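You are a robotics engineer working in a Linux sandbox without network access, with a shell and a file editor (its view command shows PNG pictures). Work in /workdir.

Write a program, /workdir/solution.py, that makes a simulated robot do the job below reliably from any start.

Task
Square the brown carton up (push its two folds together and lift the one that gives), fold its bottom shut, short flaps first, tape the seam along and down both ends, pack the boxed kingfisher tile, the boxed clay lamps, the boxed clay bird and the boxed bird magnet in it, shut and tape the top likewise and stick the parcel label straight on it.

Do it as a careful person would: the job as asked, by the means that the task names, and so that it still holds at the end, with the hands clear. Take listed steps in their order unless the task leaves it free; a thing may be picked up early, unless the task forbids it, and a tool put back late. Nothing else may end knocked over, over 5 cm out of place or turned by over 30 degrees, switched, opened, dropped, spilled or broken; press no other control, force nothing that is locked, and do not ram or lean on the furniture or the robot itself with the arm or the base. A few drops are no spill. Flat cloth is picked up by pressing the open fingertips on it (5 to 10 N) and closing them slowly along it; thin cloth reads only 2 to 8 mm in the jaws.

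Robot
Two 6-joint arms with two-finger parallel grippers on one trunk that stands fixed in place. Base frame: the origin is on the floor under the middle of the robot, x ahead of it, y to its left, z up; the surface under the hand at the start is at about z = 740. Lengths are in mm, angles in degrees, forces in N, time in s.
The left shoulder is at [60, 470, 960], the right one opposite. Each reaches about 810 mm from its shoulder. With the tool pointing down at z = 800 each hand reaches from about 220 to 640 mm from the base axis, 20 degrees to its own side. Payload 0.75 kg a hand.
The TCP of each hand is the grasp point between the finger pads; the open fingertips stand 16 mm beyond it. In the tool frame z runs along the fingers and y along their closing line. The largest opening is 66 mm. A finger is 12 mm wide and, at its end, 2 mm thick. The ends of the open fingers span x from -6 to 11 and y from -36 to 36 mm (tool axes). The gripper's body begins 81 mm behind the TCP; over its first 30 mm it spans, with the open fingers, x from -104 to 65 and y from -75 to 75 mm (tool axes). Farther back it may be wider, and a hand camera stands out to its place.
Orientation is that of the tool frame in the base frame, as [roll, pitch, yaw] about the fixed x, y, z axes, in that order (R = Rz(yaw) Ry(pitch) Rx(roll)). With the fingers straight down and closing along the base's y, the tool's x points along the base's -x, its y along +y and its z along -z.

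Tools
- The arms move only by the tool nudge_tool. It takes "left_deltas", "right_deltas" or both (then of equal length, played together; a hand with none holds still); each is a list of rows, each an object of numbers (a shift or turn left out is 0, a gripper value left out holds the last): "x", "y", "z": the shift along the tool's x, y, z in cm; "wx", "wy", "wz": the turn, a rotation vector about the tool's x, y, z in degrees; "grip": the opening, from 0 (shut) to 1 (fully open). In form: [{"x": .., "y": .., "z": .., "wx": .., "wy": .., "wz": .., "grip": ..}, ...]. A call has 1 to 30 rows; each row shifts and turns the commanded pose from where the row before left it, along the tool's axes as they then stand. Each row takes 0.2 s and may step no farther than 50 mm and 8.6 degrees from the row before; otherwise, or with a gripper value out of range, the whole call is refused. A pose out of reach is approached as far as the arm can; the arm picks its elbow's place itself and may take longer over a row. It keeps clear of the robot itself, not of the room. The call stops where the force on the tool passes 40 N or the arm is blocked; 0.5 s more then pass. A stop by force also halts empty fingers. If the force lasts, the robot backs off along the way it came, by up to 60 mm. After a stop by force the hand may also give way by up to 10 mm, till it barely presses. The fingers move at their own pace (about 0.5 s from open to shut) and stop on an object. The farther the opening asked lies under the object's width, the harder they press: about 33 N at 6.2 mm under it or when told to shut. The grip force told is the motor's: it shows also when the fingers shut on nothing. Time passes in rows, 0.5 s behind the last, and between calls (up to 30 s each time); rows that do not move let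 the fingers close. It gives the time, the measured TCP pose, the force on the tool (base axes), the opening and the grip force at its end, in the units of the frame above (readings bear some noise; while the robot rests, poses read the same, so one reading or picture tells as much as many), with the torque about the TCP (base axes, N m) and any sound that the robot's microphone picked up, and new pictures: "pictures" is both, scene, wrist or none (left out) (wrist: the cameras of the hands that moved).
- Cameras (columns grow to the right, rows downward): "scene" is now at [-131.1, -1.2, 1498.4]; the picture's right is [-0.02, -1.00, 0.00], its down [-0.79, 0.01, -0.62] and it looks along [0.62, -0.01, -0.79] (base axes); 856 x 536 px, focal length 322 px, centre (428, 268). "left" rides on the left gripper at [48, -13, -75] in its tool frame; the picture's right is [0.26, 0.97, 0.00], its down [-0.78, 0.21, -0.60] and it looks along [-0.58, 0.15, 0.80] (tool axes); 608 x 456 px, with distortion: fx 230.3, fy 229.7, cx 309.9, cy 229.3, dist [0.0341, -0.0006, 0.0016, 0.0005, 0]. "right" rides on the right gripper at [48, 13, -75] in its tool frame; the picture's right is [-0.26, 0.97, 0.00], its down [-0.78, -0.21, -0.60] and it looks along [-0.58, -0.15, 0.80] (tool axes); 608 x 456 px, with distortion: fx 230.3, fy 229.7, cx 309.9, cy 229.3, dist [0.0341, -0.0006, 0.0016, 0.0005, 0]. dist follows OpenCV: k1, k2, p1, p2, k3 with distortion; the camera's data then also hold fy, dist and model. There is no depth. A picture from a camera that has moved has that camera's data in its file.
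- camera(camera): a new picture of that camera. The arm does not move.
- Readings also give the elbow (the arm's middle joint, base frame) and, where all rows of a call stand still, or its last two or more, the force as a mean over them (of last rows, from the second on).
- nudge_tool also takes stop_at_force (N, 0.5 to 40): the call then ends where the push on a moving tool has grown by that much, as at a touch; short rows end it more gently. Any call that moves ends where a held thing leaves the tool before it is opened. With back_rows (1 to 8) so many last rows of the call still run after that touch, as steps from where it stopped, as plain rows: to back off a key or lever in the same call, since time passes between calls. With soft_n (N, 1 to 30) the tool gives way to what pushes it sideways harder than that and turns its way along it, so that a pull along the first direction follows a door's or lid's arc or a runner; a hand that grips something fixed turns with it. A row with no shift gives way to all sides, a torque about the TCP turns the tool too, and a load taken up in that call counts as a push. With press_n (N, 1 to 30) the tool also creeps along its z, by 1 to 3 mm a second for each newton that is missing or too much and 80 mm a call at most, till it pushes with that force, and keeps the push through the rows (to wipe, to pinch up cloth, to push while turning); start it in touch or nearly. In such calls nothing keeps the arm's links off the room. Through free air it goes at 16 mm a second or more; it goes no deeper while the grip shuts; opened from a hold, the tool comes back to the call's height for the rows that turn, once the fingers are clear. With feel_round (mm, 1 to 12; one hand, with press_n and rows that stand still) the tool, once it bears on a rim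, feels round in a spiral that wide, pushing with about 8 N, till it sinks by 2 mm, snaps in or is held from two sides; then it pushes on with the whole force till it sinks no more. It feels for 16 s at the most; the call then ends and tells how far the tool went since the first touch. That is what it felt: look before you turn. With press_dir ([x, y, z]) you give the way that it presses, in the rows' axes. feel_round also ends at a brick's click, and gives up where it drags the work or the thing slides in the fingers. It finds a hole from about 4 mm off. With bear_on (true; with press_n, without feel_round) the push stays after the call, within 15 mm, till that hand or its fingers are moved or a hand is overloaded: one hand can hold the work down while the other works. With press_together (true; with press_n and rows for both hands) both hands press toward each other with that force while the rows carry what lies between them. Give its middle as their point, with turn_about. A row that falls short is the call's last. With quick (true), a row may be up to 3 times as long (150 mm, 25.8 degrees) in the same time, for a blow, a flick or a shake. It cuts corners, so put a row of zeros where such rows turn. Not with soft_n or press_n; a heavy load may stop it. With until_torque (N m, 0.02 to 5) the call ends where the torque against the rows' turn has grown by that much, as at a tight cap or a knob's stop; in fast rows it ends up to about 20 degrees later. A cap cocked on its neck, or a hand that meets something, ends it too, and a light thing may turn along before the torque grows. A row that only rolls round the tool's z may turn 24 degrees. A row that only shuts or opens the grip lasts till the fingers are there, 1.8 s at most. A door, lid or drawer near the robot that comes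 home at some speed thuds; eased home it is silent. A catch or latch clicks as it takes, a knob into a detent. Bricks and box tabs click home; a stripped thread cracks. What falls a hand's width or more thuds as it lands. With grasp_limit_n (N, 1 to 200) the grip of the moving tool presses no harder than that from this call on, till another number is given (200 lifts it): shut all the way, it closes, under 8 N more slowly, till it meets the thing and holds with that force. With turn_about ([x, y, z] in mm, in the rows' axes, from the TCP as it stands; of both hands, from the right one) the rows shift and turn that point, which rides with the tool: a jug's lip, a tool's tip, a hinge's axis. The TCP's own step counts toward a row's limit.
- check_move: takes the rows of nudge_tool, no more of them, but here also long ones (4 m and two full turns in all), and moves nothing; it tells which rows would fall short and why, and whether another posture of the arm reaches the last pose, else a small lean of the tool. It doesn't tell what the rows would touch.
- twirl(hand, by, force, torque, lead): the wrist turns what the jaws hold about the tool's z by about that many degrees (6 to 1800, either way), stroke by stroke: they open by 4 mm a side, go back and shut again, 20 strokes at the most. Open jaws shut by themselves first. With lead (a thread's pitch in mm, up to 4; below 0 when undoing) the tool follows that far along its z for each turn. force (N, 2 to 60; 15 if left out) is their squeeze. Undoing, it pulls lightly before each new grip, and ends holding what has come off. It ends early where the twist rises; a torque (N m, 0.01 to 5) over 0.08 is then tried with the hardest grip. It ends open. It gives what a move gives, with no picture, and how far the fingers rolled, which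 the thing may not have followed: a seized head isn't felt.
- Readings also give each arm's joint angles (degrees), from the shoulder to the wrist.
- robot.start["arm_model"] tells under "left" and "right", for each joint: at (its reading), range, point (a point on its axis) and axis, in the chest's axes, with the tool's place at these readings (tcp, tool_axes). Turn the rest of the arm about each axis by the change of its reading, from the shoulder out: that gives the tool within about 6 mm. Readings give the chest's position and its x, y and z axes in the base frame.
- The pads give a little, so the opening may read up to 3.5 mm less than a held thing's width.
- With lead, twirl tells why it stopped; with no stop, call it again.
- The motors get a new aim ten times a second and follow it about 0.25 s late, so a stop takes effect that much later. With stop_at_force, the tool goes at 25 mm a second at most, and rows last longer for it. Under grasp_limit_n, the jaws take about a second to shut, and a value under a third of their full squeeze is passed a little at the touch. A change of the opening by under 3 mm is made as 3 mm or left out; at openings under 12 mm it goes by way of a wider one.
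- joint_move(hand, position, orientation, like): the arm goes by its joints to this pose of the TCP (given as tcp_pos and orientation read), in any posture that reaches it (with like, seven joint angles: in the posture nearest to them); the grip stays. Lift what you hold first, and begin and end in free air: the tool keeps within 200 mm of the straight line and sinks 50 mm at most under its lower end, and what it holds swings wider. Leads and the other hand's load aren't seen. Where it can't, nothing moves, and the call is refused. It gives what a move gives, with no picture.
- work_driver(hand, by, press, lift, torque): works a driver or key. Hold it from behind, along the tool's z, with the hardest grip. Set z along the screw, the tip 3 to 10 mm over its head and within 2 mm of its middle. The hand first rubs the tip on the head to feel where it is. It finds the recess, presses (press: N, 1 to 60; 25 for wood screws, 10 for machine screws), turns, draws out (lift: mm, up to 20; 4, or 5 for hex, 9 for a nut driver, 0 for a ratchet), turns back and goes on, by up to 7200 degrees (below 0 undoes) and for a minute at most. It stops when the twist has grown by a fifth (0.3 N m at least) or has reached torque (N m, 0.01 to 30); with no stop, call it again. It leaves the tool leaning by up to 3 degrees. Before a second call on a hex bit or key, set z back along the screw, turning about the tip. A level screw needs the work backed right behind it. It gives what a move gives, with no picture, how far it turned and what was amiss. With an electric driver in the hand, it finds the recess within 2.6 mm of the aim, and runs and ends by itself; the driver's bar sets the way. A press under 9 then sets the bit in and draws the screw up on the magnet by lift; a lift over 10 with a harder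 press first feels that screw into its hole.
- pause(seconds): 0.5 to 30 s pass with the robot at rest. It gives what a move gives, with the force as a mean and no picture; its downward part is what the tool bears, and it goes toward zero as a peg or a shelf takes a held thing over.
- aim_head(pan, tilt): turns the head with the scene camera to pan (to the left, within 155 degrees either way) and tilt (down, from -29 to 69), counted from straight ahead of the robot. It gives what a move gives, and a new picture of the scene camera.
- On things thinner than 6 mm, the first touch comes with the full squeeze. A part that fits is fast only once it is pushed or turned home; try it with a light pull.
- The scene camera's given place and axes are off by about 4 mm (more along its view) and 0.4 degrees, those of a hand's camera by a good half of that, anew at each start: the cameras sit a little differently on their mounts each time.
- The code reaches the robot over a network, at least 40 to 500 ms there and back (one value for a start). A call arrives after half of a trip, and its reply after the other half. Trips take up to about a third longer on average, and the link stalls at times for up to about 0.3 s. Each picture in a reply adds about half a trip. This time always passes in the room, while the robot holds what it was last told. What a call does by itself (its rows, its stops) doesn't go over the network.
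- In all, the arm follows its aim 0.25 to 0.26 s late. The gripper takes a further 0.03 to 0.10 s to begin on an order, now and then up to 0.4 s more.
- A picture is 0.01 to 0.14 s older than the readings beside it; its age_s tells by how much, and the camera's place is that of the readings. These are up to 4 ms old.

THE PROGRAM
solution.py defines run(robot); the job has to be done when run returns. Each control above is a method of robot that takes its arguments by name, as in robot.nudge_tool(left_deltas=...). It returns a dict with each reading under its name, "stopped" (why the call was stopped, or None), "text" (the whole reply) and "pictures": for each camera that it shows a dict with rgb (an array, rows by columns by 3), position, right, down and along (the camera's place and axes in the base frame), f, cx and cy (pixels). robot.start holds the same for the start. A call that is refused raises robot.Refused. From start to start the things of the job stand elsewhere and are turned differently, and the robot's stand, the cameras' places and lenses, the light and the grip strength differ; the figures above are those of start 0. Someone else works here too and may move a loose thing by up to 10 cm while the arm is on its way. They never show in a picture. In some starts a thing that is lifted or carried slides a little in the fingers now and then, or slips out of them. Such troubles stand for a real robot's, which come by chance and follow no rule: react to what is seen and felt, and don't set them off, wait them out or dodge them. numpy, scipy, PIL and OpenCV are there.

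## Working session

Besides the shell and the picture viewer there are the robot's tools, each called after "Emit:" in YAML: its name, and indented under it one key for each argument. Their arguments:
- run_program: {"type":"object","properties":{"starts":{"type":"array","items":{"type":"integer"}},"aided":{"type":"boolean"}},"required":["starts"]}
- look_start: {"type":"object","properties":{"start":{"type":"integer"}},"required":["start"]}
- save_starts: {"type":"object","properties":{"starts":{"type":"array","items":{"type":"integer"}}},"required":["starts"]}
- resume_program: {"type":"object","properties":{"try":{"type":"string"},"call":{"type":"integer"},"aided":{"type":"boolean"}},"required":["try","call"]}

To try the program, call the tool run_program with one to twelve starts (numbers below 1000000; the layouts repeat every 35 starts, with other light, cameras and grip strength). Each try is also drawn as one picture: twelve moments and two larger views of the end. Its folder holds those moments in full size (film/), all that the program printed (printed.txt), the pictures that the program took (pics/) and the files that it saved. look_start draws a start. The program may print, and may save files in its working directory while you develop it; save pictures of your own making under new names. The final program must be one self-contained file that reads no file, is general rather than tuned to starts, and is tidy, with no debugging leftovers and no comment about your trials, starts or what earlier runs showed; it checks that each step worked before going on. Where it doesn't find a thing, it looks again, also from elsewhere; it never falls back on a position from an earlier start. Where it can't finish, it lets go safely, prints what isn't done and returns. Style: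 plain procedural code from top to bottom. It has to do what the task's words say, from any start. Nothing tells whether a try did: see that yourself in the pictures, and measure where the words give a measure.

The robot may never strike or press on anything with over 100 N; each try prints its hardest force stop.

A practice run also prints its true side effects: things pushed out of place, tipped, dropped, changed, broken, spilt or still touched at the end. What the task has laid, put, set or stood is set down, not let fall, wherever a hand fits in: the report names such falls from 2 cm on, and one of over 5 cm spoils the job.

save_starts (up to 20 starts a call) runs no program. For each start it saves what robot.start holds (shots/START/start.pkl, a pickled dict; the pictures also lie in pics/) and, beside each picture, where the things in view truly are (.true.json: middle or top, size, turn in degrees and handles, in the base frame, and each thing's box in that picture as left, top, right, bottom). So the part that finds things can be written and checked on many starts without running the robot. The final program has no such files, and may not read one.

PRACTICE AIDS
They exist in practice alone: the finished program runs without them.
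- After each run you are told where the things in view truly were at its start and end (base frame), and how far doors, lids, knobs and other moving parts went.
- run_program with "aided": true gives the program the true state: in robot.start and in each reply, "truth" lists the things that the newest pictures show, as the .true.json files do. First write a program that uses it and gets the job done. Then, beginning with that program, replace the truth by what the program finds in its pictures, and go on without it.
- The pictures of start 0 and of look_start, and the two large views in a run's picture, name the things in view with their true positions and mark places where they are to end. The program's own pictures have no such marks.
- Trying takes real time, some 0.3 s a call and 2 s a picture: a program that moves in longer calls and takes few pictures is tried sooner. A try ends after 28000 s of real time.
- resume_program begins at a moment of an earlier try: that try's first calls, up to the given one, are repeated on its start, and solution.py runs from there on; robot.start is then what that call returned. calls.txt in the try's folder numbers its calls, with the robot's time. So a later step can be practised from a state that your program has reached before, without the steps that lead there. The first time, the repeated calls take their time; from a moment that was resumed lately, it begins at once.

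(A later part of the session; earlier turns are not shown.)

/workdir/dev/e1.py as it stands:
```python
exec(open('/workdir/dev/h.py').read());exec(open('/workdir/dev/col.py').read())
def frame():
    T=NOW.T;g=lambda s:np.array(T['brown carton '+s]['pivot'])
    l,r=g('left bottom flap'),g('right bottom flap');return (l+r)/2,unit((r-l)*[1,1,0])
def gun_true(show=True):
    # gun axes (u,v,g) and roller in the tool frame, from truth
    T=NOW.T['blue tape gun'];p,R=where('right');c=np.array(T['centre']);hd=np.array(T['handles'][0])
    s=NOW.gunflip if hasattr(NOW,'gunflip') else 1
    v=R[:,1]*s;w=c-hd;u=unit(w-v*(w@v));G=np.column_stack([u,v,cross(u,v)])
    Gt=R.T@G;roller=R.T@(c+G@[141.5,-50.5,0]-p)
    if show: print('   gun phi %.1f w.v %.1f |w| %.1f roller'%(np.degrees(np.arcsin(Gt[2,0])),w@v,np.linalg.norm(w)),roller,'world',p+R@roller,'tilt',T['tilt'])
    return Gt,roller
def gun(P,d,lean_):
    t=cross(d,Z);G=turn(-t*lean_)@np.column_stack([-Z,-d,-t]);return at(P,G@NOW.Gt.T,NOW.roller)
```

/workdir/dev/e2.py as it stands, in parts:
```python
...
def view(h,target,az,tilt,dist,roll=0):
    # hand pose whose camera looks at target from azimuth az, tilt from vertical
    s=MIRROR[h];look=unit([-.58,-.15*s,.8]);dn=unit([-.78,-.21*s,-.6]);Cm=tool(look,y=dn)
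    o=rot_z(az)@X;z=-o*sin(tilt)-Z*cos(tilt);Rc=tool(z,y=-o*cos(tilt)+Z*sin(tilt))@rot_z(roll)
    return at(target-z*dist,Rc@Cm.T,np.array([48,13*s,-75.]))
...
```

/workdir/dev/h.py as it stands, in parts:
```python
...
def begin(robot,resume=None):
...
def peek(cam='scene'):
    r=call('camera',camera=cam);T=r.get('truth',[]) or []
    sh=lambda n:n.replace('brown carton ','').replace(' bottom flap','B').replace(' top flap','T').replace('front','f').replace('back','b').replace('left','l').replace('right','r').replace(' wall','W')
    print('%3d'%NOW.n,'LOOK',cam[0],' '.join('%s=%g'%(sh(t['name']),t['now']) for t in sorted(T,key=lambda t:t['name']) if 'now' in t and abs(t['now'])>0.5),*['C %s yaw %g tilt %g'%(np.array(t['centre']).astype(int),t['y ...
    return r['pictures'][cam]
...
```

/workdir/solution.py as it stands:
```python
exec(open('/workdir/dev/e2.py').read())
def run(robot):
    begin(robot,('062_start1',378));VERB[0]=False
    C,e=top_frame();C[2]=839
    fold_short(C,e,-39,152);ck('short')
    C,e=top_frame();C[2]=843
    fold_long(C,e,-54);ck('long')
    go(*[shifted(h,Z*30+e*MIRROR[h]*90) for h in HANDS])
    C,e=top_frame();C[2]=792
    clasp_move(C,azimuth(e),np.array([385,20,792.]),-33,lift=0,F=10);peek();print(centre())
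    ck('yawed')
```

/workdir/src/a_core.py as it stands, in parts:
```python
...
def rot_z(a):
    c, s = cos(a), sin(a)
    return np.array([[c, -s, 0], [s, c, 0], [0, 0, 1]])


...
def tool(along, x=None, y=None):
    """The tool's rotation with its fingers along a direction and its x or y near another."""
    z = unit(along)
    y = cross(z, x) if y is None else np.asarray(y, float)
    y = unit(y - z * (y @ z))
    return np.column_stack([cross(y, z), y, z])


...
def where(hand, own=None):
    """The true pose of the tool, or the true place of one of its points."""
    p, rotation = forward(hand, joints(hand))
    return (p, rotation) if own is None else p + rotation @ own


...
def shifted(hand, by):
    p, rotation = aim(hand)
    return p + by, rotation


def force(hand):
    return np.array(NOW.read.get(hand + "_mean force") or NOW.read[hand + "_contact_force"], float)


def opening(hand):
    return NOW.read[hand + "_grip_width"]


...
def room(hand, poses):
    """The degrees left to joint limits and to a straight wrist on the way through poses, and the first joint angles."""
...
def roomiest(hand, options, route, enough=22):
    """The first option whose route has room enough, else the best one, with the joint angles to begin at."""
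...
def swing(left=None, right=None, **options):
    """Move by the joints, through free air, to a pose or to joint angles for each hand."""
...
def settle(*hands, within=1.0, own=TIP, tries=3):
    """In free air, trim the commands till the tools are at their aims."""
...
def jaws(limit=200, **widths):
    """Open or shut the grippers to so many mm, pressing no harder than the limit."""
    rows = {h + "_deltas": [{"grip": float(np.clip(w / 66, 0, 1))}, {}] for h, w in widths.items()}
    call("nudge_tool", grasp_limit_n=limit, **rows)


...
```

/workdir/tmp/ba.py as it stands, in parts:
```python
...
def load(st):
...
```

View /workdir/start0/pics/000_scene.png

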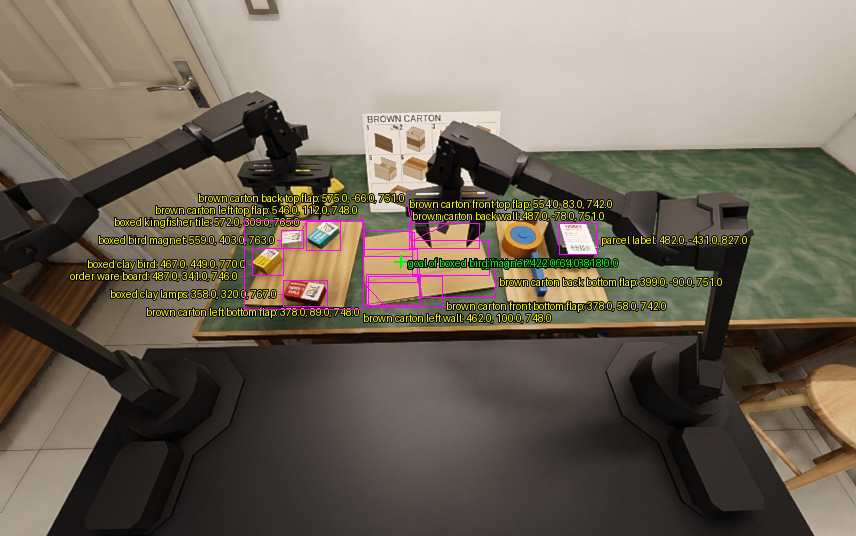

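```bash
cd /workdir; ls runs/063_start1 runs/063_start1/pics | head -40; tail -20 runs/063_start1/printed.txt; python3 -c "
import json
for t in json.load(open('shots/1/pics/000_scene.true.json'))['things']: print(t)
" | cut -c1-330
```

```text
runs/063_start1:
calls.txt
film
film.png
pics
printed.txt
solution.py
states.pkl

runs/063_start1/pics:
433_scene.json
433_scene.png
437_scene.json
437_scene.png
440_scene.json
440_scene.png
444_scene.json
444_scene.png
446_scene.json
446_scene.png
449_scene.json
449_scene.png
457_scene.json
457_scene.png
[-4.3  1.9  3.1] [-0.2 -0.9  2.4] [-2.8 -3.6  5. ] [0.8 4.4 4.6]
385 LOOK s bT=-53.9 bW=90.8 fT=-53 lB=89.8 lT=86.2 lW=89.2 rB=89.8 rT=86.9 rW=89.2 C [396   3 792] yaw -107 tilt 90
== CK 385 short t 663.8
left (20, 45) (np.float64(25.898820655159845), array([ 39.9,  39.4,  61.9,  40.8,  52.4, -65.1]))
right (20, 45) (np.float64(15.797686986716542), array([ 73.3,  15.8, 101.3,  36.2,  23.8, -48. ]))
389 LOOK s bB=90.1 bT=35.6 bW=90.8 fB=90.1 fT=36 lB=89.8 lT=86.4 lW=89.2 rB=89.8 rT=86.8 rW=89.2 C [397   5 792] yaw -106 tilt 90
[ 4.9 -4.2  0.8] [-3.4 -2.   2. ]
391 LOOK s bB=90.1 bT=82.9 bW=90.8 fB=90.1 fT=82.6 lB=89.8 lT=89.3 lW=89.2 rB=89.8 rT=89.3 rW=89.2 C [397   5 792] yaw -106 tilt 90
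[ 1.8 -1.9  6.5] [-0.9  0.2  5.9]
394 LOOK s bB=90.1 bT=45.2 bW=90.8 fB=90.1 fT=45.8 lB=89.8 lT=87.3 lW=89.2 rB=89.8 rT=87.2 rW=89.2 C [397   5 792] yaw -106 tilt 90
== CK 394 long t 686.6
left -45 (np.float64(18.001122347507668), array([ 39.8,   7. , 139.8, -24.3, -18. ,  40. ]))
right 45 (np.float64(20.732269732659628), array([ 78.1,  12.1, 131.3,  96.8, -42.4, -27.4]))
397 SHORT ["right hand out of reach, approached as far as the arm can: row 3 (row 3: the arm would meet the robot's body; short by 26.0 mm and 0.0 degrees)"]
398 SHORT ["right hand out of reach, approached as far as the arm can: row 1 (row 1: the arm would meet the robot's body; short by 7.0 mm and 1.0 degrees)"]
399 SHORT ["right hand out of reach, approached as far as the arm can: row 1 (row 1: the arm would meet the robot's body; short by 13.0 mm and 1.0 degrees)"]
400 SHORT ["left hand out of reach, approached as far as the arm can: row 16 (row 16: the arm would meet the robot's body; short by 5.0 mm and 4.0 degrees)"]
402 LOOK s bB=90 bT=44.7 bW=90.8 fB=90 fT=45.3 lB=89.7 lT=87.3 lW=89.2 rB=89.7 rT=87.2 rW=89.2 C [491  67 792] yaw -51 tilt 90
[432.   17.5 792. ]
== CK 402 yawed t 701.9
{'name': 'brown carton', 'centre': [426.0, 110.0, 742.0], 'size': [210.0, 101.0, 4.0], 'yaw': -88.0, 'tilt': 0, 'foot_top_z': [740.0, 743.0]}
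{'name': 'boxed kingfisher tile', 'centre': [507.0, 516.0, 765.0], 'size': [85.0, 54.0, 26.0], 'yaw': 157.0, 'tilt': 0, 'foot_top_z': [752.0, 778.0], 'box': [210, 231, 254, 267]}
{'name': 'brown carton inside', 'top': [382.0, 109.0, 818.0], 'size': [198.0, 138.0], 'yaw': -88.0}
{'name': 'boxed clay lamps', 'centre': [310.0, 370.0, 767.0], 'size': [96.0, 50.0, 30.0], 'yaw': 96.0, 'tilt': 0, 'foot_top_z': [752.0, 782.0], 'box': [239, 304, 293, 332]}
{'name': 'boxed clay bird', 'centre': [347.0, 485.0, 770.0], 'size': [62.0, 42.0, 36.0], 'yaw': -3.0, 'tilt': 0, 'foot_top_z': [752.0, 788.0], 'box': [202, 284, 237, 318]}
{'name': 'boxed bird magnet', 'centre': [396.0, 339.0, 763.0], 'size': [58.0, 46.0, 22.0], 'yaw': 55.0, 'tilt': 0, 'foot_top_z': [752.0, 774.0], 'box': [275, 273, 309, 303]}
{'name': 'parcel label', 'centre': [429.0, -378.0, 827.0], 'size': [76.0, 114.0, 0.0], 'yaw': -92.0, 'tilt': 0, 'foot_top_z': [826.0, 828.0], 'box': [607, 251, 621, 275]}
{'name': 'brown carton back bottom flap', 'centre': [343.0, -43.0, 751.0], 'handles': [[315.0, -78.0, 751.0]], 'moves': 'turns', 'axis': [0.04, -1.0, 0.0], 'pivot': [382.0, -42.0, 751.0], 'now': 0.0, 'shut_open': [90.0, 0.0], 'box': [411, 301, 505, 332]}
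{'name': 'brown carton back wall', 'centre': [432.0, -40.0, 751.0], 'moves': 'turns', 'axis': [-1.0, -0.04, 0.0], 'pivot': [436.0, -144.0, 749.0], 'now': 178.0, 'shut_open': [90.0, 0.0], 'box': [410, 267, 503, 303]}
{'name': 'brown carton front bottom flap', 'centre': [338.0, 107.0, 742.0], 'handles': [[307.0, 140.0, 742.0]], 'moves': 'turns', 'axis': [-0.04, 1.0, 0.0], 'pivot': [376.0, 108.0, 742.0], 'now': 0.0, 'shut_open': [90.0, 0.0], 'box': [342, 304, 436, 334]}
{'name': 'brown carton left bottom flap', 'centre': [340.0, 137.0, 748.0], 'handles': [[311.0, 112.0, 749.0]], 'moves': 'turns', 'axis': [0.04, -1.0, 0.03], 'pivot': [378.0, 139.0, 748.0], 'now': 0.0, 'shut_open': [90.0, 0.0], 'box': [342, 300, 409, 330]}
{'name': 'brown carton left wall', 'centre': [425.0, 140.0, 748.0], 'moves': 'turns', 'axis': [-1.0, -0.04, 0.0], 'pivot': [428.0, 65.0, 749.0], 'now': 2.0, 'shut_open': [90.0, 0.0], 'box': [345, 268, 412, 302]}
{'name': 'brown carton back top flap', 'centre': [521.0, -36.0, 751.0], 'handles': [[551.0, -35.0, 751.0]], 'moves': 'turns', 'axis': [-0.04, 1.0, 0.0], 'pivot': [483.0, -38.0, 751.0], 'now': 0.0, 'shut_open': [90.0, 0.0], 'box': [413, 244, 497, 267]}
{'name': 'brown carton front top flap', 'centre': [515.0, 114.0, 742.0], 'handles': [[545.0, 115.0, 742.0]], 'moves': 'turns', 'axis': [0.04, -1.0, 0.0], 'pivot': [477.0, 112.0, 742.0], 'now': 0.0, 'shut_open': [90.0, 0.0], 'box': [411, 254, 414, 267]}
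{'name': 'brown carton left top flap', 'centre': [510.0, 144.0, 748.0], 'handles': [[540.0, 145.0, 748.0]], 'moves': 'turns', 'axis': [-0.04, 1.0, -0.03], 'pivot': [472.0, 142.0, 748.0], 'now': 0.0, 'shut_open': [90.0, 0.0], 'box': [352, 245, 412, 269]}
{'name': 'order ware board', 'centre': [430.0, 384.0, 746.0], 'size': [270.0, 320.0, 12.0], 'yaw': -88.0, 'tilt': 0, 'foot_top_z': [740.0, 752.0], 'box': [197, 230, 345, 340]}
```

```bash
cd /workdir; for r in 030 036; do echo "=== $r"; cat runs/${r}_start1/solution.py; done; cat runs/030_start1/printed.txt | cut -c1-200 | head -50; cat tmp/lay.py; cat dev/crop.py; cat dev/cam.py
```

```text
=== 030
exec(open('/workdir/dev/h.py').read())
def run(robot):
    begin(robot,('029_start1',51))
    c,e,n=NOW.c,NOW.e,NOW.nn
    EDGE=np.array([0,-33,16.])
    RR=lambda a:tool(-e*sin(a)-Z*cos(a),x=-n)
    pl,G=aim('left')
    p=pl+e*211+n*66.5;p[2]=893
    go(right=at(p,RR(45),EDGE),speed=50,push={'right':0*Z});peek()
    arc=lambda a:(pl+210*(sin(a)*Z+(1-cos(a))*e),G)
    go(left=[arc(a) for a in (6,12,18)],speed=100);peek()
    go(left=[arc(a) for a in (24,30,35)],speed=100);peek()
    go(left=[arc(a) for a in (28,21,14,7,0)],speed=100);peek()
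    go(right=shifted('right',Z*30+e*25),speed=60);peek()
    ck('overbent')
    pr=pl+e*213.5
    ARM['right'].push_at=np.zeros(3)
    swing(right=(pr-G[:,2]*70+e*70+Z*60,G))
    go(right=(pr-G[:,2]*60,G))
    go(right=(pr,G),speed=60);settle('right',own=np.zeros(3),within=2)
    jaws(right=0,limit=5);peek()
    ck('both')
    print(joints('left'),joints('right'))
    M0=(pl+pr)/2
    def hands(M,yaw,flip,br):
        Rz=rot_z(yaw);ee=Rz@e;nn=Rz@n
        T=lambda b:tool(nn*cos(b)-Z*sin(b),x=-Z*cos(b)-nn*sin(b))
        return (M-ee*106.75,T(35+flip)),(M+ee*106.75,T(br))
    goal=np.array([400,40,740+76+101+51+6.])
    steps=[(M0+Z*60,0,0,35)]+[(M0+(goal-M0)*s+Z*(60*(1-s)+45*sin(180*s)+15*s),50*s*s,90*s,35+35*s) for s in np.linspace(0,1,10)[1:]]
    for k in (slice(0,4),slice(4,7),slice(7,10)):
        P=[hands(*s) for s in steps[k]]
        go([p[0] for p in P],[p[1] for p in P],speed=100,spin=25);peek();print(joints('left'),joints('right'))
    ck('flipped')
=== 036
exec(open('/workdir/dev/e1.py').read())
def run(robot):
    begin(robot,('035_start1',111))
    C,e=frame();m=cross(Z,e);outs={'left':-e,'right':e}
    def A(h,a,r=40):
        o=outs[h];tilt=np.interp(a,[100,160],[25,-6])
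        R=lean(azimuth(o),tilt,-90 if h=='left' else 90)
        return at(C+o*(105-r*sin(a)+4*cos(a))+Z*(r*cos(a)+2*sin(a)),R,TIP)
    go(right=shifted('right',Z*60+e*60))
    go([A('left',a) for a in np.linspace(45,162,7)],speed=80);call('pause',seconds=12);peek()
    go([A('left',a) for a in np.linspace(162,45,7)],speed=80);peek()
    go(shifted('left',Z*70-e*30))
    ck('short')
    C,e=frame();m=cross(Z,e);C=C+4*Z;outs={'left':m,'right':-m};r=48
    R={'left':lean(azimuth(-e)-4,43,0),'right':lean(azimuth(e)-10,40,0)}
    P=lambda h,o,z:at(C+outs[h]*(75+o)+Z*z,R[h],TIP)
    swing(*[P(h,25,98) for h in HANDS])
    go(*[P(h,25,r) for h in HANDS])
    B=lambda h,a:P(h,-r*sin(a)+6*cos(a),r*cos(a)+6*sin(a))
    for part in [(0,15,30),(45,60),(75,90)]:
        if not go(*[[B(h,a) for a in part] for h in HANDS],speed=60): return
        peek()
    call('pause',seconds=10)
    go(*[[B(h,a) for a in (75,60,45,30,20)] for h in HANDS],speed=60);peek()
    go(*[shifted(h,Z*60-aim(h)[1][:,2]*[40,40,0]) for h in HANDS]);peek()
    ck('long')
 52 r tip [405.7  14.8 893.9] miss [ 1.9 -1.2  0.9] F [-3.9 -5.6  1.2] g 66.0
 53 LOOK s bW=93.4 fB=0.7 lB=2 lW=86.6 rW=86.6 C [435 130 742] yaw -87 tilt 0
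 54 l tip [329.6 216.8 880.4] miss [-0.8  2.5 -1.5] F [-0.1  3.2 -4.2] g 2.6
 55 LOOK s bW=75.1 fB=0.7 lW=104.9 rW=104.9 C [433 124 772] yaw -86 tilt 17
 56 l tip [330.3 189.5 936.4] miss [-1.   2.8 -1.1] F [ 0.6  2.3 -3.6] g 2.6
 57 LOOK s bW=57.5 fB=0.7 lB=-0.6 lW=122.5 rW=122.5 C [433 110 800] yaw -86 tilt 34
 58 l tip [331.1 225.4 819.2] miss [1.1 0.9 2.2] F [-1.6  1.6  6. ] g 2.9
 59 LOOK s bW=91.3 fB=0.7 lB=1.1 lW=88.7 rW=88.7 C [434 127 742] yaw -86 tilt 0
 60 r tip [404.8  -7.9 919.8] miss [ 0.1  1.1 -3.2] F [ 4.9  4.3 -0.9] g 66.0
 61 LOOK s bW=91.9 fB=0.7 lB=0.6 lW=88.1 rW=88.1 C [434 126 742] yaw -87 tilt 0
== CK 61 overbent t 69.7
 62 r tip [282.7 -59.5 922. ] miss [0.1 1.2 4.8] F [ 0.6  3.4 -0.9] g 66.0
 63 r tip [286.9   9.5 851.8] miss [-1.4 -0.   0.4] F [-0.2 -4.9  1. ] g 66.0
 64 r tip [338.1   9.9 818.5] miss [ 0.6 -1.3  1.5] F [-1.4 -4.9  2.1] g 66.0
 65 r tip [337.4  11.7 816.6] miss [-0.   0.5 -0.4] F [-0.6 -5.   2.1] g 66.0
 66 jaws {'right': (3.5, 3.6)}
 67 LOOK s bB=1.1 bW=91.2 fB=2.2 lB=1.8 lW=88.8 rW=88.8 C [427 118 745] yaw -91 tilt 2
== CK 67 both t 83.4
[ 67.1  22.8 137.6 -96.8  50.6 156. ] [ 76.7  46.8  82.9 -68.8  58.2 118.6]
 68 l tip [339.8 198.2 950.4] miss [-2.   0.4 -2.9] F [-3.3  4.  -1.5] g 2.6 | r tip [369.7 -13.1 952.5] miss [-0.1  0.8 -0.8] F [ 0.4  0.3 -2.9] g 3.1
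 69 LOOK s bB=1.1 bW=93 fB=1.2 lB=1.7 lW=87 rB=-1.2 rW=87 C [400  98 841] yaw -83 tilt 29
[ 55.2   2.6 112.1 -26.5  56.7  75.8] [ 68.4  27.2  82.6 -46.3  56.   83. ]
 70 l tip [332.3 163.2 988.6] miss [-1.8 -0.1 -2.1] F [-4.9  3.8 -2.5] g 2.6 | r tip [422.4 -30.5 991. ] miss [0.7 0.9 0.3] F [-3.2 -5.  -1.6] g 3.1
 71 LOOK s bB=1.1 bW=93.7 fB=1.2 lB=1.2 lW=86.3 rB=-0.9 rW=86.3 C [365  60 871] yaw -64 tilt 59
[46.1 12.1 88.2  4.9 81.6 69.5] [ 56.   25.1  73.5 -19.3  55.3  39. ]
 72 l tip [315.8 105.6 988.3] miss [-0.1 -0.1 -0.7] F [ 4.5 -4.5  0.1] g 2.6 | r tip [485.2 -25.6 988. ] miss [ 1.1  0.1 -1. ] F [-6.8 -6.3 -2.9] g 3.1
 73 LOOK s bB=1.1 bW=94.1 fB=1.2 lB=0.9 lW=85.9 rW=85.9 C [357 -14 890] yaw -35 tilt 88
[40.1 15.5 90.1 35.9 76.2 82.7] [45.5 43.5 39.1  2.3 77.6 -6.3]
== CK 73 flipped t 93.5
import json,numpy as np
LAY={}
for s in range(35):
    T={}
    for c in('scene','left','right'):
        try:
            for t in json.load(open(f'/workdir/shots/{s}/pics/000_{c}.true.json'))['things']: T.setdefault(t['name'],t)
        except FileNotFoundError: pass
    LAY[s]=T
if __name__=='__main__':
  for s,T in LAY.items():
    f=lambda n:('%4d %4d %4d'%(*T[n]['centre'][:2],T[n]['yaw'])) if n in T else '   -    -    -'
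    print('%2d'%s,'carton',f('brown carton'),'| gun',f('blue tape gun'),'| label',f('parcel label'),'| board',f('order ware board'),[n for n in T if 'carton' not in n and 'boxed' not in n and n not in('blue tape gun','parcel label','order ware board')])
# python3 dev/crop.py run cam n0 n1 x0 y0 x1 y1 scale cols [gamma]  (n0,n1 python slice over that cam's pictures)
import sys,glob,numpy as np
from PIL import Image,ImageDraw
a=sys.argv;fs=sorted(glob.glob('/workdir/runs/%03d_start*/pics/*%s.png'%(int(a[1].split('/')[0]),a[2])))
if '/' in a[1]: fs=[f for f in fs if '_start%s/'%a[1].split('/')[1] in f]
fs=fs[int(a[3]):(int(a[4]) or None)];box=tuple(map(int,a[5:9]));s=float(a[9]);c=int(a[10]);g=float(a[11]) if len(a)>11 else 1
w,h=int((box[2]-box[0])*s),int((box[3]-box[1])*s);W=Image.new('RGB',(w*c,h*((len(fs)+c-1)//c)))
for i,f in enumerate(fs):
    im=Image.fromarray(((np.array(Image.open(f).convert('RGB').crop(box).resize((w,h),Image.BICUBIC))/255.)**g*255).astype('uint8'))
    ImageDraw.Draw(im).text((3,3),f.split('/')[-1][:3],fill=(255,0,255));W.paste(im,(i%c*w,i//c*h))
W.save('/workdir/tmp/a.png')
import numpy as np, json, cv2
from kin import *
def loadpic(path):
    c=json.load(open(path+'.json'))
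    c={k:(np.array(v) if isinstance(v,list) else v) for k,v in c.items()}
    c['rgb']=cv2.imread(path+'.png')[:,:,::-1].copy()
    return c
def camR(c):
    M=np.column_stack([c['right'],c['down'],c['along']]);u,_,v=np.linalg.svd(M);return u@v
def proj(c,P,R=None,t=None):
    R=camR(c) if R is None else R;t=c['position'] if t is None else t
    q=(np.atleast_2d(P)-t)@R
    x,y=q[:,0]/q[:,2],q[:,1]/q[:,2]
    if 'dist' in c:
        k1,k2,p1,p2,k3=c['dist'];r=x*x+y*y;g=1+k1*r+k2*r*r+k3*r**3
        x,y=x*g+2*p1*x*y+p2*(r+2*x*x),y*g+p1*(r+2*y*y)+2*p2*x*y
    return np.column_stack([c['cx']+c['f']*x,c['cy']+c.get('fy',c['f'])*y])
def ray(c,uv,R=None):
    R=camR(c) if R is None else R
    uv=np.atleast_2d(uv).astype(float)
    x0,y0=(uv[:,0]-c['cx'])/c['f'],(uv[:,1]-c['cy'])/c.get('fy',c['f']);x,y=x0,y0
    if 'dist' in c:
        k1,k2,p1,p2,k3=c['dist']
        for _ in range(8):
            r=x*x+y*y;g=1+k1*r+k2*r*r+k3*r**3
            x,y=(x0-2*p1*x*y-p2*(r+2*x*x))/g,(y0-p1*(r+2*y*y)-2*p2*x*y)/g
    return np.column_stack([x,y,np.ones_like(x)])@R.T
def onz(c,uv,z,R=None,t=None):
    t=c['position'] if t is None else t
    d=ray(c,uv,R);return t+d*((z-t[2])/d[:,2:3])
def corners(t):
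    s=np.array(t['size'])/2
    return np.array([[a,b,d] for a in(-1,1) for b in(-1,1) for d in(-1,1)])*s@Rz(t['yaw']).T+t['centre']
```

```bash
cd /workdir; cat runs/027_start1/printed.txt | cut -c1-220; cat runs/033_start1/printed.txt | cut -c1-200 | head -20; cat tmp/match.py tmp/ba.py
```

```text
  3 jaws {'left': (0.0, 24.8)}
  4 l tip [387.5 219.  764. ] miss [ 0.4 -0.8 -1. ] F [ 1.6 -0.7  1.8] g 0.0 | r tip [ 400.6 -152.   770.3] miss [0.5 0.1 0.3] F [0.7 0.2 1.8] g 66.0
  5 l tip [385.1 219.6 742.8] miss [-2.1  0.9 -1.3] F [-2.5  2.   3.3] g 0.0 | r tip [ 398.8 -152.3  747.5] miss [-1.3 -1.2 -1.1] F [-1.  -0.9  1.9] g 66.0
  6 r tip [ 399.6 -151.4  747.9] miss [-0.5 -0.3 -0.7] F [-3.  -2.7  1.8] g 66.0
  7 r tip [ 400.2 -150.2  748.9] miss [0.1 0.9 0.3] F [-2.9 -2.8  0.9] g 66.0
  8 r tip [ 400.2 -151.7  748.5] miss [ 0.1 -0.7 -0.1] F [ 3.5  2.9 -2.1] g 66.0
== CK 8 down t 12.7
  9 l tip [386.3 217.4 742.7] miss [-1.   3.7 -1.4] F [-6.3  6.8  8.3] g 0.0 | r tip [ 401.  -146.4  750.5] miss [ 1.1 -0.3  1.9] F [-3.9 -3.2  1.2] g 66.0
 10 LOOK r bW=178 lW=2 C [426 110 742] yaw -88 tilt 0
 11 LOOK l bW=178 lW=2 C [426 110 742] yaw -88 tilt 0
 12 l tip [386.8 216.  742.7] miss [-0.5  2.3 -1.4] F [-4.7  9.1  7.6] g 0.0 | r tip [ 400.1 -145.1  750.4] miss [0.2 1.  1.8] F [-3.8 -7.7  1.1] g 66.0
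 13 LOOK s bW=178 lW=2 C [427 110 742] yaw -88 tilt 0
 14 l tip [387.1 215.9 742.7] miss [-0.2  2.2 -1.4] F [-6.  20.2 10.2] g 0.0 | r tip [ 400.3 -144.9  749.8] miss [0.4 1.2 1.2] F [ -5.4 -20.8   5.1] g 66.0
 15 LOOK s bW=178 lW=2 C [427 110 742] yaw -88 tilt 0
 16 l tip [387.1 215.8 742.6] miss [-0.2  2.1 -1.5] F [-6.2 32.3 11.7] g 0.0 | r tip [ 400.7 -144.8  749.8] miss [0.8 1.3 1.2] F [ -4.6 -32.    5. ] g 66.0
 17 LOOK s bW=178 lW=2 C [427 110 742] yaw -88 tilt 0
== CK 17 pushed t 18.9
 18 l tip [386.9 213.3 742.6] miss [-0.5 -0.4 -1.5] F [-3.5 28.8 10.1] g 0.0 | r tip [ 399.6 -147.5  749.7] miss [-0.3 -1.8 -4.2] F [  5.6 -17.9  -2.4] g 66.0
 19 LOOK s bW=178 lW=2 C [427 107 742] yaw -88 tilt 0
 20 l tip [386.9 212.5 742.5] miss [-0.5 -1.2 -1.6] F [-3.  27.2  6.2] g 0.0 | r tip [ 399.  -148.3  754.9] miss [-0.9 -3.3 -6.9] F [  5.3 -18.5  -3.3] g 66.0
 21 LOOK s bW=176.1 lW=3.9 C [427 107 742] yaw -88 tilt 0
 22 l tip [387.2 211.1 742.7] miss [-0.2 -2.6 -1.4] F [-1.5 22.6  5.3] g 0.0 | r tip [ 397.6 -148.8  765.3] miss [-2.2 -5.5 -6.8] F [  3.9 -16.9  -1.9] g 66.0
 23 LOOK s bW=171.9 lW=8.1 C [427 105 742] yaw -89 tilt 0
 24 l tip [387.4 211.1 742.6] miss [ 0.1 -2.7 -1.5] F [-0.9 13.9 11.1] g 0.0 | r tip [ 400.2 -146.3  778.3] miss [ 0.5 -6.  -6.6] F [  3.8 -11.6  -1.6] g 66.0
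 25 LOOK s bW=166.9 lW=13.1 C [427 105 742] yaw -88 tilt 0
 26 l tip [387.5 211.5 742.7] miss [ 0.1 -2.2 -1.4] F [-1.2  7.2  7.2] g 0.0 | r tip [ 402.8 -138.2  802.8] miss [ 3.3 -6.2 -4. ] F [ -0.3 -10.4  -1.1] g 66.0
 27 LOOK s bW=157 lW=23 C [428 106 742] yaw -88 tilt 0
 28 l tip [388.1 212.8 742.7] miss [ 0.7 -1.  -1.4] F [ 0.1  3.3 10. ] g 0.0 | r tip [ 401.2 -105.1  849.9] miss [ 2.8 -3.   0.4] F [ 0.9 -6.8  1.4] g 66.0
 29 LOOK s bW=134 lW=46 C [429 106 742] yaw -88 tilt 0
 30 l tip [388.1 213.1 742.7] miss [ 0.7 -0.6 -1.4] F [-1.9  5.5 10.9] g 0.0 | r tip [398.9 -55.6 882.8] miss [ 2.3 -3.3  0.3] F [-2.7 -6.9  3.9] g 66.0
 31 LOOK s bW=110.8 fB=0.7 lW=69.2 rW=69.2 C [429 105 743] yaw -88 tilt 1
== CK 31 open t 32.3
 32 LOOK r bW=110.7 fB=0.7 lW=69.3 rW=69.3 C [429 105 743] yaw -88 tilt 1
 33 LOOK l bW=110.7 fB=0.7 lW=69.3 rW=69.3 C [429 105 743] yaw -88 tilt 1
 54 l tip [331.8 171.6 957.9] miss [-0.2  3.4 -2.3] F [ 0.   2.9 -3.3] g 2.6
 55 LOOK s bW=49.5 fB=0.7 lW=130.5 rW=130.5 C [434 101 811] yaw -86 tilt 42
 56 l tip [331.2 226.6 819.6] miss [ 1.1  2.1 -1.1] F [0.5 0.6 1.9] g 2.6
 57 LOOK s bW=91.4 fB=0.7 lW=88.6 rW=88.6 C [434 128 742] yaw -86 tilt 0
 58 r tip [404.9  -8.8 919.5] miss [ 0.2  0.2 -3.5] F [ 4.7  5.  -1.4] g 66.0
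 59 l tip [331.3 220.4 818.5] miss [1.  3.8 1.5] F [-2.8  5.6  8.4] g 2.9
 60 r tip [282.5 -68.3 916.3] miss [-0.3  0.4 -0.9] F [ 1.1  4.8 -2. ] g 66.0
 61 r tip [287.3   1.4 851.4] miss [-1.4 -0.1 -0.1] F [-0.5 -4.8  1. ] g 66.0
 62 r tip [338.    2.  818.3] miss [ 0.2 -1.2  1.3] F [-1.4 -4.6  1.8] g 66.0
 63 jaws {'right': (2.4, 33.5)}
 64 LOOK s bB=0.6 bW=92.1 fB=3.3 lW=87.9 rW=87.9 C [436 118 745] yaw -87 tilt 3
== CK 64 both t 82.6
 65 l tip [379.5 106.4 977.9] miss [-0.5 -0.3 -0.6] F [-8.1  6.9 -3.2] g 2.6 | r tip [ 380.2 -106.7  977.7] miss [ 0.2  0.1 -0.8] F [ 1.2  1.3 -2.3] g 3.1
 66 LOOK s bB=0.6 bW=92.2 fB=1.1 lB=-1.4 lW=87.8 rB=1.6 rW=87.8 C [312   3 871] yaw -88 tilt 85
 67 l tip [379.2 107.1 964.7] miss [-0.8  0.3  2.2] F [ 9.2 -7.1  2.8] g 2.6 | r tip [ 381.9 -107.2  969.1] miss [ 1.9 -0.5  6.6] F [2.4 2.6 8.4] g 3.3
 68 jaws {'left': (29.7, 0.0), 'right': (30.1, 0.0)}
Traceback (most recent call last):
import sys; sys.path.insert(0,'/workdir/dev')
from lib import *
import time
st=int(sys.argv[1])
log,T=pickle.load(open('/workdir/runs/025_start%d/calib.pkl'%st,'rb'))
V=[];prev={h:None for h in HANDS}
for L in log:
    for n,c in L['pics'].items():
        c={k:(np.array(v) if isinstance(v,list) else v) for k,v in c.items()};c['name']=n
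        if n!='scene':
            c['q']=q6(L['r'][n+'_joint angles']);c['dq']=c['q']-prev[n] if prev[n] is not None else np.zeros(6);c['cmd']=L['cmd'][n]
            c['tcp']=(np.array(L['r'][n+'_tcp_pos']),Rof(L['r'][n+'_orientation']))
        else: c['head']=L['r']['head pan, tilt']
        V.append(c)
    for h in HANDS: prev[h]=q6(L['r'][h+'_joint angles'])
sift=cv2.SIFT_create(1500,contrastThreshold=.015)
t0=time.time()
for c in V:
    g=cv2.cvtColor(c['rgb'],cv2.COLOR_RGB2GRAY)
    m=(cv2.erode(cv2.GaussianBlur(c['rgb'].max(2),(0,0),1.5),np.ones((7,7)))>55).astype('uint8')
    k,d=sift.detectAndCompute(g,m);c['uv']=np.array([p.pt for p in k]);c['d']=np.sqrt(d/d.sum(1,keepdims=True));c['ray']=ray(c,c['uv'])
    c['ray']/=np.linalg.norm(c['ray'],axis=1,keepdims=True)
print('sift',time.time()-t0,[len(c['uv']) for c in V])
M=[]
for i,a in enumerate(V):
    for j,b in enumerate(V[:i]):
        s=a['d']@b['d'].T;k=s.argmax(1);p=np.partition(s,-2,axis=1);d1=np.sqrt(np.maximum(2-2*p[:,-1],0));d2=np.sqrt(2-2*p[:,-2])
        I=np.where((d1<.8*d2)&(s.argmax(0)[k]==np.arange(len(k))))[0];J=k[I]
        base=b['position']-a['position']
        if np.linalg.norm(base)<60: continue
        n=np.cross(a['ray'][I],unit(base));n/=np.linalg.norm(n,axis=1,keepdims=True)
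        ok=np.abs((n*b['ray'][J]).sum(1))<.15;I,J=I[ok],J[ok]
        if len(I)<12: continue
        na=a['ray'][I]@camR(a);nb=b['ray'][J]@camR(b)
        E,mk=cv2.findEssentialMat(na[:,:2]/na[:,2:],nb[:,:2]/nb[:,2:],np.eye(3),cv2.RANSAC,.99,1.2/230)
        if mk is None or mk.sum()<12: continue
        mk=mk.ravel()>0;M.append((i,j,I[mk],J[mk]))
print('match',time.time()-t0,len(M),sum(len(m[2]) for m in M))
print([sum(len(m[2]) for m in M if i in m[:2]) for i in range(len(V))])
for c in V: c.pop('d')
pickle.dump((V,M,T),open('/workdir/tmp/m%d.pkl'%st,'wb'))
import sys; sys.path.insert(0,'/workdir/dev')
from lib import *
import scipy.sparse as sp, time
from scipy.sparse.csgraph import connected_components
np.set_printoptions(precision=2,suppress=True,linewidth=220)
def grav(h,q):
    p,R,e,w=fk(h,q,True);s=SG[h]
    R1=Rz(s*q[0]);R3=R1@Ry(q[1]+q[2]);R4=R3@Rz(s*q[3])
    ax=[s*Z,R1[:,1],R1[:,1],s*R3[:,2],R4[:,1],s*R[:,2]];o=[SH[h],SH[h],e,w,w,w]
    ms=[(1,.8,(SH[h]+e)/2),(2,.8,(e+w)/2),(5,.9,w+R[:,2]*90-R[:,0]*10)]
    return np.array([sum(np.cross(c-o[j],-Z*m*9.81)@ax[j] for k,m,c in ms if k>=j) for j in range(6)])/1000
def load(st):
    V,M,T=pickle.load(open('/workdir/tmp/m%d.pkl'%st,'rb'))
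    for c in V:
        c['R']=camR(c)
        if c['name']!='scene':
            c['G']=grav(c['name'],c['q']);p,R=fk(c['name'],c['q']);c['mR']=R.T@c['R'];c['mt']=R.T@(c['position']-p)
    off=np.cumsum([0]+[len(c['uv']) for c in V])
    a=np.concatenate([off[i]+I for i,j,I,J in M]);b=np.concatenate([off[j]+J for i,j,I,J in M])
    n,lab=connected_components(sp.coo_matrix((np.ones(len(a)),(a,b)),(off[-1],)*2),directed=False)
    cam=np.repeat(np.arange(len(V)),np.diff(off));r=np.vstack([c['ray']@c['R'] for c in V]);xy=r[:,:2]/r[:,2:]
    cnt=np.bincount(lab);uniq=np.bincount(np.unique(lab*100+cam)//100,minlength=n)
    ok=((cnt>=3)&(cnt==uniq))[lab]
    return V,T,cam[ok],np.unique(lab[ok],return_inverse=True)[1],xy[ok]
def solve(V,cam,pt,xy,poses,sig,x=None,its=12,verbose=False):
    x=np.zeros(len(sig)) if x is None else x.copy();F=np.array([c['f'] for c in V])[cam];n=pt.max()+1
    for it in range(its):
        R,t=poses(x)
        D=np.zeros((len(V),6,len(x)))
        for k in range(len(x)):
            y=x.copy();y[k]+=1e-3;R2,t2=poses(y)
            A=np.einsum('nij,nkj->nik',R2,R);D[:,:3,k]=np.c_[A[:,2,1],A[:,0,2],A[:,1,0]]/1e-3;D[:,3:,k]=(t2-t)/1e-3
        if it==0:
            d=np.einsum('nij,nj->ni',R[cam],np.c_[xy,np.ones(len(xy))]);d/=np.linalg.norm(d,axis=1,keepdims=True)
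            A=np.eye(3)-d[:,:,None]*d[:,None];H=np.zeros((n,3,3));b=np.zeros((n,3));np.add.at(H,pt,A);np.add.at(b,pt,np.einsum('nij,nj->ni',A,t[cam]))
            P=np.linalg.solve(H+1e-4*np.eye(3),(b+1e-4*np.array([500,0,750]))[...,None])[...,0]
        v=P[pt]-t[cam];q=np.einsum('nji,nj->ni',R[cam],v);z=np.maximum(q[:,2],30)
        r=(q[:,:2]/z[:,None]-xy)*F[:,None];e=np.linalg.norm(r,axis=1)
        s=max(.7,12*.55**it);w=(q[:,2]>30)/(1+(e/s)**2)/s**2
        K=np.zeros((len(z),2,3));K[:,0,0]=K[:,1,1]=1;K[:,:,2]=-q[:,:2]/z[:,None];K*=(F/z*np.sqrt(w))[:,None,None]
        Jp=np.einsum('nij,nkj->nik',K,R[cam]);Jc=np.concatenate([np.cross(Jp,v[:,None]),-Jp],2);r=r*np.sqrt(w)[:,None]
        rows=np.arange(2*len(z)).reshape(-1,2,1)
        mk=lambda J,i,m,N:sp.csr_matrix((J.ravel(),(np.broadcast_to(rows,J.shape).ravel(),np.broadcast_to(i[:,None,None]*m+np.arange(m),J.shape).ravel())),(2*len(z),N*m))
        A=mk(Jc,cam,6,len(V));B=mk(Jp,pt,3,n)
        H=np.zeros((n,3,3));np.add.at(H,pt,np.einsum('nij,nik->njk',Jp,Jp));Hi=sp.bsr_matrix((np.linalg.inv(H+1e-6*np.eye(3)),np.arange(n),np.arange(n+1)))
        W=A.T@B;gp=B.T@r.ravel();Sm=(A.T@A-W@Hi@W.T).toarray();g=A.T@r.ravel()-W@(Hi@gp);Dm=D.reshape(-1,len(x))
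        N=Dm.T@Sm@Dm+np.diag(sig**-2.);dx=-np.linalg.solve(N,Dm.T@g+x/sig**2)
        x+=dx;P-=(Hi@(gp+W.T@(Dm@dx))).reshape(-1,3)
        if verbose: print(it,np.median(e))
    return x,P,e,np.sqrt(np.diag(np.linalg.inv(N)))
def model(V,terms):
    idx={};sig=[]
    def add(k,s): idx[k]=slice(len(sig),len(sig)+len(s));sig.extend(s)
    add('scene',[.4]*3+[4]*3)
    for h in HANDS:
        add(h+'mount',[.25]*3+[2.5]*3)
        add(h+'off',[2]*6)
        if 'g' in terms: add(h+'g',[1e-3,.3,.3,2,3,1e-3])
        if 'gs' in terms: add(h+'gs',[1e-3,1e-3,1e-3,1,1,1])
        if 'b' in terms: add(h+'b',[.5]*6)
        if 's' in terms: add(h+'s',[1]*6)
        if 'base' in terms: add(h+'base',[.5]*3+[4]*3)
        if 'tool' in terms: add(h+'tool',[3]*3)
    if 'free' in terms:
        for i in range(len(V)): add(i,[1.]*3+[5]*3)
    def poses(x):
        Rs=[];ts=[]
        for i,c in enumerate(V):
            h=c['name']
            if h=='scene':
                y=x[idx['scene']];R=c['R']@Rv(y[:3]);t=c['position']+c['R']@y[3:]
            else:
                q=c['q']+x[idx[h+'off']]
                if 'g' in terms: q=q+x[idx[h+'g']]*c['G']
                if 'gs' in terms: q=q+x[idx[h+'gs']]*np.tanh(c['G']/.03)
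                if 'b' in terms: q=q+x[idx[h+'b']]*np.sign(c['dq'])
                if 's' in terms: q=q+x[idx[h+'s']]*c['q']/90
                p,R=fk(h,q);y=x[idx[h+'mount']]
                if 'tool' in terms: R=R@Rv(x[idx[h+'tool']])
                t=p+R@(c['mt']+y[3:]);R=R@c['mR']@Rv(y[:3])
                if 'base' in terms: y=x[idx[h+'base']];Q=Rv(y[:3]);t=SH[h]+Q@(t-SH[h])+y[3:];R=Q@R
            if 'free' in terms: y=x[idx[i]];R=Rv(y[:3])@R;t=t+y[3:]
            Rs.append(R);ts.append(t)
        return np.array(Rs),np.array(ts)
    return poses,np.array(sig,float),idx
if __name__=='__main__':
  for st in (1,7):
    V,T,cam,pt,xy=load(st);print('start',st,len(cam),pt.max()+1)
    for terms in ([],['g'],['g','b'],['g','b','gs'],['g','b','gs','tool','base'],['g','b','gs','tool','base','s']):
        poses,sig,idx=model(V,terms);t0=time.time()
        x,P,e,sd=solve(V,cam,pt,xy,poses,sig)
        zz=P[(np.abs(P[:,2]-740)<25)&(P[:,0]<700),2];hh,ed=np.histogram(zz,25,(715,765))
        print(terms,'median px %.2f'%np.median(e),'mode z',ed[hh.argmax()]+1,'%.0fs'%(time.time()-t0))
        if len(terms) in(3,):
            for k,s in idx.items(): print('   ',k,x[s],'+-',sd[s])
```

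```bash
cd /workdir; cat runs/025_start1/solution.py; python3 tmp/lay.py | cut -c1-120; python3 - <<'E'
import pickle
s=pickle.load(open('shots/3/start.pkl','rb'))
print({k:(v if k not in('pictures','text','arm_model') else '...') for k,v in s.items()})
for n,p in s['pictures'].items(): print(n,{k:v for k,v in p.items() if k!='rgb'})
E
```

```text
import sys; sys.path.insert(0,'/workdir/dev')
from lib import *
def run(robot):
    begin(robot)
    rng=np.random.default_rng(3);log=[]
    def rec(tag,pics={}):
        log.append(dict(tag=tag,cmd={h:near(h,*S.cmd[h],joints(h)) for h in HANDS},r={k:v for k,v in S.r.items() if k not in('pictures','truth','arm_model')},pics=pics))
    def sample(h):
        s=1 if h=='left' else -1
        while True:
            tgt=np.array([rng.uniform(380,560),s*rng.uniform(-100,350),740])
            p=np.array([rng.uniform(280,480),s*rng.uniform(170,420),rng.uniform(930,1080)])
            z=unit(unit(tgt-p)+rng.normal(size=3)*.15)
            R=tool(z,xdir=-X-Z*.5)@Rz(rng.uniform(-110,110))
            so=[x for x in ik(h,p,R) or [] if margin(x)>8]
            if so and min(abs(x[3]) for x in so)<88: return p,R
    for i in range(16):
        r=jmove(left=sample('left'),right=sample('right'),hold=3,q=True,pictures='wrist')
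        rec('big',r['pictures'])
        for k in range(2):
            W={}
            for h in HANDS:
                q=near(h,*S.cmd[h],joints(h))+rng.normal(size=6)*(2.5 if k else 1)
                W[h]=fk(h,q)
            try: move(**W,q=True,hold=2,v=60);rec('small')
            except RuntimeError: pass
    jmove(left=([300,520,1000],tool([.3,0,-1],xdir=-X)),right=([300,-520,1000],tool([.3,0,-1],xdir=-X)),q=True)
    for pan,tilt in ((0,50),(20,45),(-20,45)):
        r=call('aim_head',pan=pan,tilt=tilt);rec('head',r['pictures'])
    pickle.dump((log,S.T),open('calib.pkl','wb'))
 0 carton  466   71  -82 | gun    -    -    - | label  482 -431  -93 | board  487  341  -93 []
 1 carton  426  110  -88 | gun    -    -    - | label  429 -378  -92 | board  430  384  -88 []
 2 carton  426  198  -83 | gun  435 -142    4 | label  451 -273  -86 | board  425  479  -95 []
 3 carton  482   99  -88 | gun  463 -239    4 | label  479 -371  -86 | board  484  378  -89 []
 4 carton  415   11  -81 | gun    -    -    - | label  432 -473  -93 | board  445  301  -86 []
 5 carton  481   15 -100 | gun    -    -    - | label  464 -457  -93 | board  475  280  -90 []
 6 carton  427   -9 -101 | gun    -    -    - | label  422 -487  -99 | board  442  295  -95 []
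 7 carton  479   98 -104 | gun    -    -    - | label  469 -381  -92 | board  482  386  -87 []
 8 carton  451    2  -80 | gun    -    -    - | label  499 -486  -85 | board  454  282  -89 []
 9 carton  420  110  -90 | gun    -    -    - | label  400 -380 -105 | board  409  374  -89 []
10 carton  418  206  -85 | gun  412 -136    3 | label  427 -268  -87 | board  428  472  -93 ['packing ware board']
11 carton    -    -    - | gun  474 -301  -15 | label  447 -431 -105 | board  484  333  -96 []
12 carton  484   70  -89 | gun  485 -296   -4 | label  482 -428  -94 | board  471  348  -90 []
13 carton  487   54  -91 | gun    -    -    - | label  477 -420  -96 | board  489  352  -86 ['yellow kingfisher t-shirt'
14 carton  476  155  -85 | gun  481 -185    1 | label  490 -317  -89 | board  466  435  -93 []
15 carton  410   95  -84 | gun  413 -252    2 | label  424 -384  -88 | board  444  371  -88 []
16 carton  472   39  -94 | gun  489 -291   -3 | label  490 -423  -93 | board  488  329  -92 []
17 carton  426   57  -91 | gun    -    -    - | label  425 -424  -89 | board  424  327  -91 []
18 carton  454  181  -92 | gun  482 -202   -5 | label  477 -335  -95 | board    -    -    - []
19 carton  405    3 -104 | gun    -    -    - | label  405 -483 -102 | board  439  288  -93 []
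20 carton  435   39  -90 | gun  422 -301    4 | label  438 -433  -86 | board    -    -    - []
21 carton  484   43  -93 | gun  479 -293   -8 | label  467 -425  -98 | board  482  335  -86 []
22 carton  470   60  -95 | gun    -    -    - | label  496 -409  -92 | board  478  333  -89 []
23 carton  474   65 -103 | gun    -    -    - | label  468 -424  -97 | board  457  349  -95 []
24 carton  399  105  -90 | gun  416 -226    0 | label  422 -358  -90 | board  426  387  -92 []
25 carton  416  166  -89 | gun  432 -199   -6 | label  424 -332  -96 | board  432  445  -83 []
26 carton  468  175  -78 | gun  460 -175   -1 | label  465 -308  -91 | board  481  451  -93 ['packing ware board']
27 carton  431  168  -96 | gun  418 -190   11 | label  449 -319  -79 | board  410  440  -86 []
28 carton  448   -1  -94 | gun    -    -    - | label  486 -475  -94 | board  456  289  -93 []
29 carton  470   53 -103 | gun    -    -    - | label  480 -434  -96 | board  473  324  -93 []
30 carton  466  204  -97 | gun  483 -141   -3 | label  482 -274  -93 | board  463  478  -88 ['packing ware board']
31 carton  483   56  -89 | gun    -    -    - | label  461 -432  -92 | board  493  335  -95 []
32 carton  454   88  -97 | gun  472 -265    4 | label  486 -397  -86 | board  476  389  -98 []
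33 carton  463   39  -90 | gun  465 -294   -3 | label  465 -427  -93 | board  466  331  -92 []
34 carton  449  169 -101 | gun  460 -207    5 | label  477 -339  -85 | board  470  446  -91 []
{'stopped': None, 'text': '...', 'time': 0.0, 'left_tcp_pos': [413.0, 393.3, 1042.4], 'left_orientation': [179.8, -0.6, -180.0], 'left_contact_force': [-0.5, -0.2, 0.0], 'left_moment': [0.01, -0.03, -0.03], 'left_grip_width': 66.0, 'left_finger_force': 0.2, 'left_joint angles': [12.3, 0.8, 0.0, 92.4, -0.1, 87.4, 12.3], 'left_elbow': [122.0, 455.8, 1258.9], 'right_tcp_pos': [352.5, -33.1, 1015.8], 'right_orientation': [-179.3, -0.5, -179.9], 'right_contact_force': [0.8, -0.3, 1.5], 'right_moment': [-0.01, 0.02, 0.01], 'right_grip_width': 66.0, 'right_finger_force': 0.1, 'right_joint angles': [56.2, 39.0, 0.0, 39.6, 0.1, 102.4, 56.0], 'right_elbow': [190.9, -274.9, 1156.2], 'chest position': [0.0, -0.0, 960.0], 'chest axes': [[1.0, 0.0, 0.0], [0.0, 1.0, 0.0], [0.0, 0.0, 1.0]], 'head pan, tilt': [1.0, 61.8], 'pictures': '...', 'arm_model': '...'}
scene {'position': array([-1.4180e+02,  1.2000e+00,  1.4865e+03]), 'right': array([ 0.0182, -0.9998,  0.    ]), 'down': array([-0.881 , -0.016 , -0.4728]), 'along': array([ 0.4727,  0.0086, -0.8812]), 'f': 434.9, 'cx': 428.0, 'cy': 268.0, 'age_s': 0.028}
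right {'position': array([ 305.7,  -20.6, 1091.5]), 'right': array([ 0.2543,  0.967 , -0.0151]), 'down': array([ 0.7823, -0.1964,  0.5912]), 'along': array([ 0.5687, -0.1621, -0.8064]), 'f': 230.3, 'cx': 309.9, 'cy': 229.3, 'fy': 229.7, 'dist': array([ 0.0341, -0.0006,  0.0016,  0.0005,  0.    ]), 'model': 'radial', 'age_s': 0.044}
left {'position': array([ 366.3,  380.4, 1116.5]), 'right': array([-0.2558,  0.9667,  0.0061]), 'down': array([0.7822, 0.2033, 0.5889]), 'along': array([ 0.5681,  0.1554, -0.8082]), 'f': 230.3, 'cx': 309.9, 'cy': 229.3, 'fy': 229.7, 'dist': array([ 0.0341, -0.0006,  0.0016,  0.0005,  0.    ]), 'model': 'radial', 'age_s': 0.044}
```

```bash
cd /workdir; cat > solution.py <<'E'
exec(open('/workdir/dev/e2.py').read())
def lab(tag,cam='scene'):
    peek(cam);t=NOW.T['parcel label'];p,R=where('right');print('   ',tag,{k:v for k,v in t.items() if k not in('name','box')},'in tool',R.T@(np.array(t['centre'])-p),'F',force('right'),'g',opening('right'))
def run(robot):
    begin(robot,('060_start1',258));VERB[0]=False
    go(*[shifted(h,Z*40+Y*-100*MIRROR[h]) for h in HANDS])
    peek();t=NOW.T['parcel label'];c=np.array(t['centre']);a=rot_z(t['yaw']+90)@X
    ARM['right'].push_at=TIP;pitch=38
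    tip=c-a*(57-19)
    route=lambda s:[at(tip+o,tool(a*cos(pitch)-Z*sin(pitch),y=s*Z),TIP) for o in(-a*50+Z*110,-a*40,0*Z,-a*110+Z*30,-a*110+Z*200)]
    s,q=roomiest('right',(1,-1),route,60);P=route(s);print(s,q,room('right',P));NOW.s=s
    swing(view('left',c,110,62,420),q,grip={'right':30,'left':66});go(right=P[1]);settle('right');lab('near','right')
    go(right=P[2],speed=40);settle('right');lab('at','right');peek('left')
    ck('at')
    jaws(right=0,limit=20);lab('shut','right');peek('left')
    for d in (15,40,70,110):
        go(right=(P[2][0]-a*d+Z*d*.27,P[2][1]),speed=40);lab('pull%d'%d,'right');peek('left')
    go(right=P[4]);lab('up','right');peek('left');peek()
    ck('held')
E
```

```text
(no output)
```

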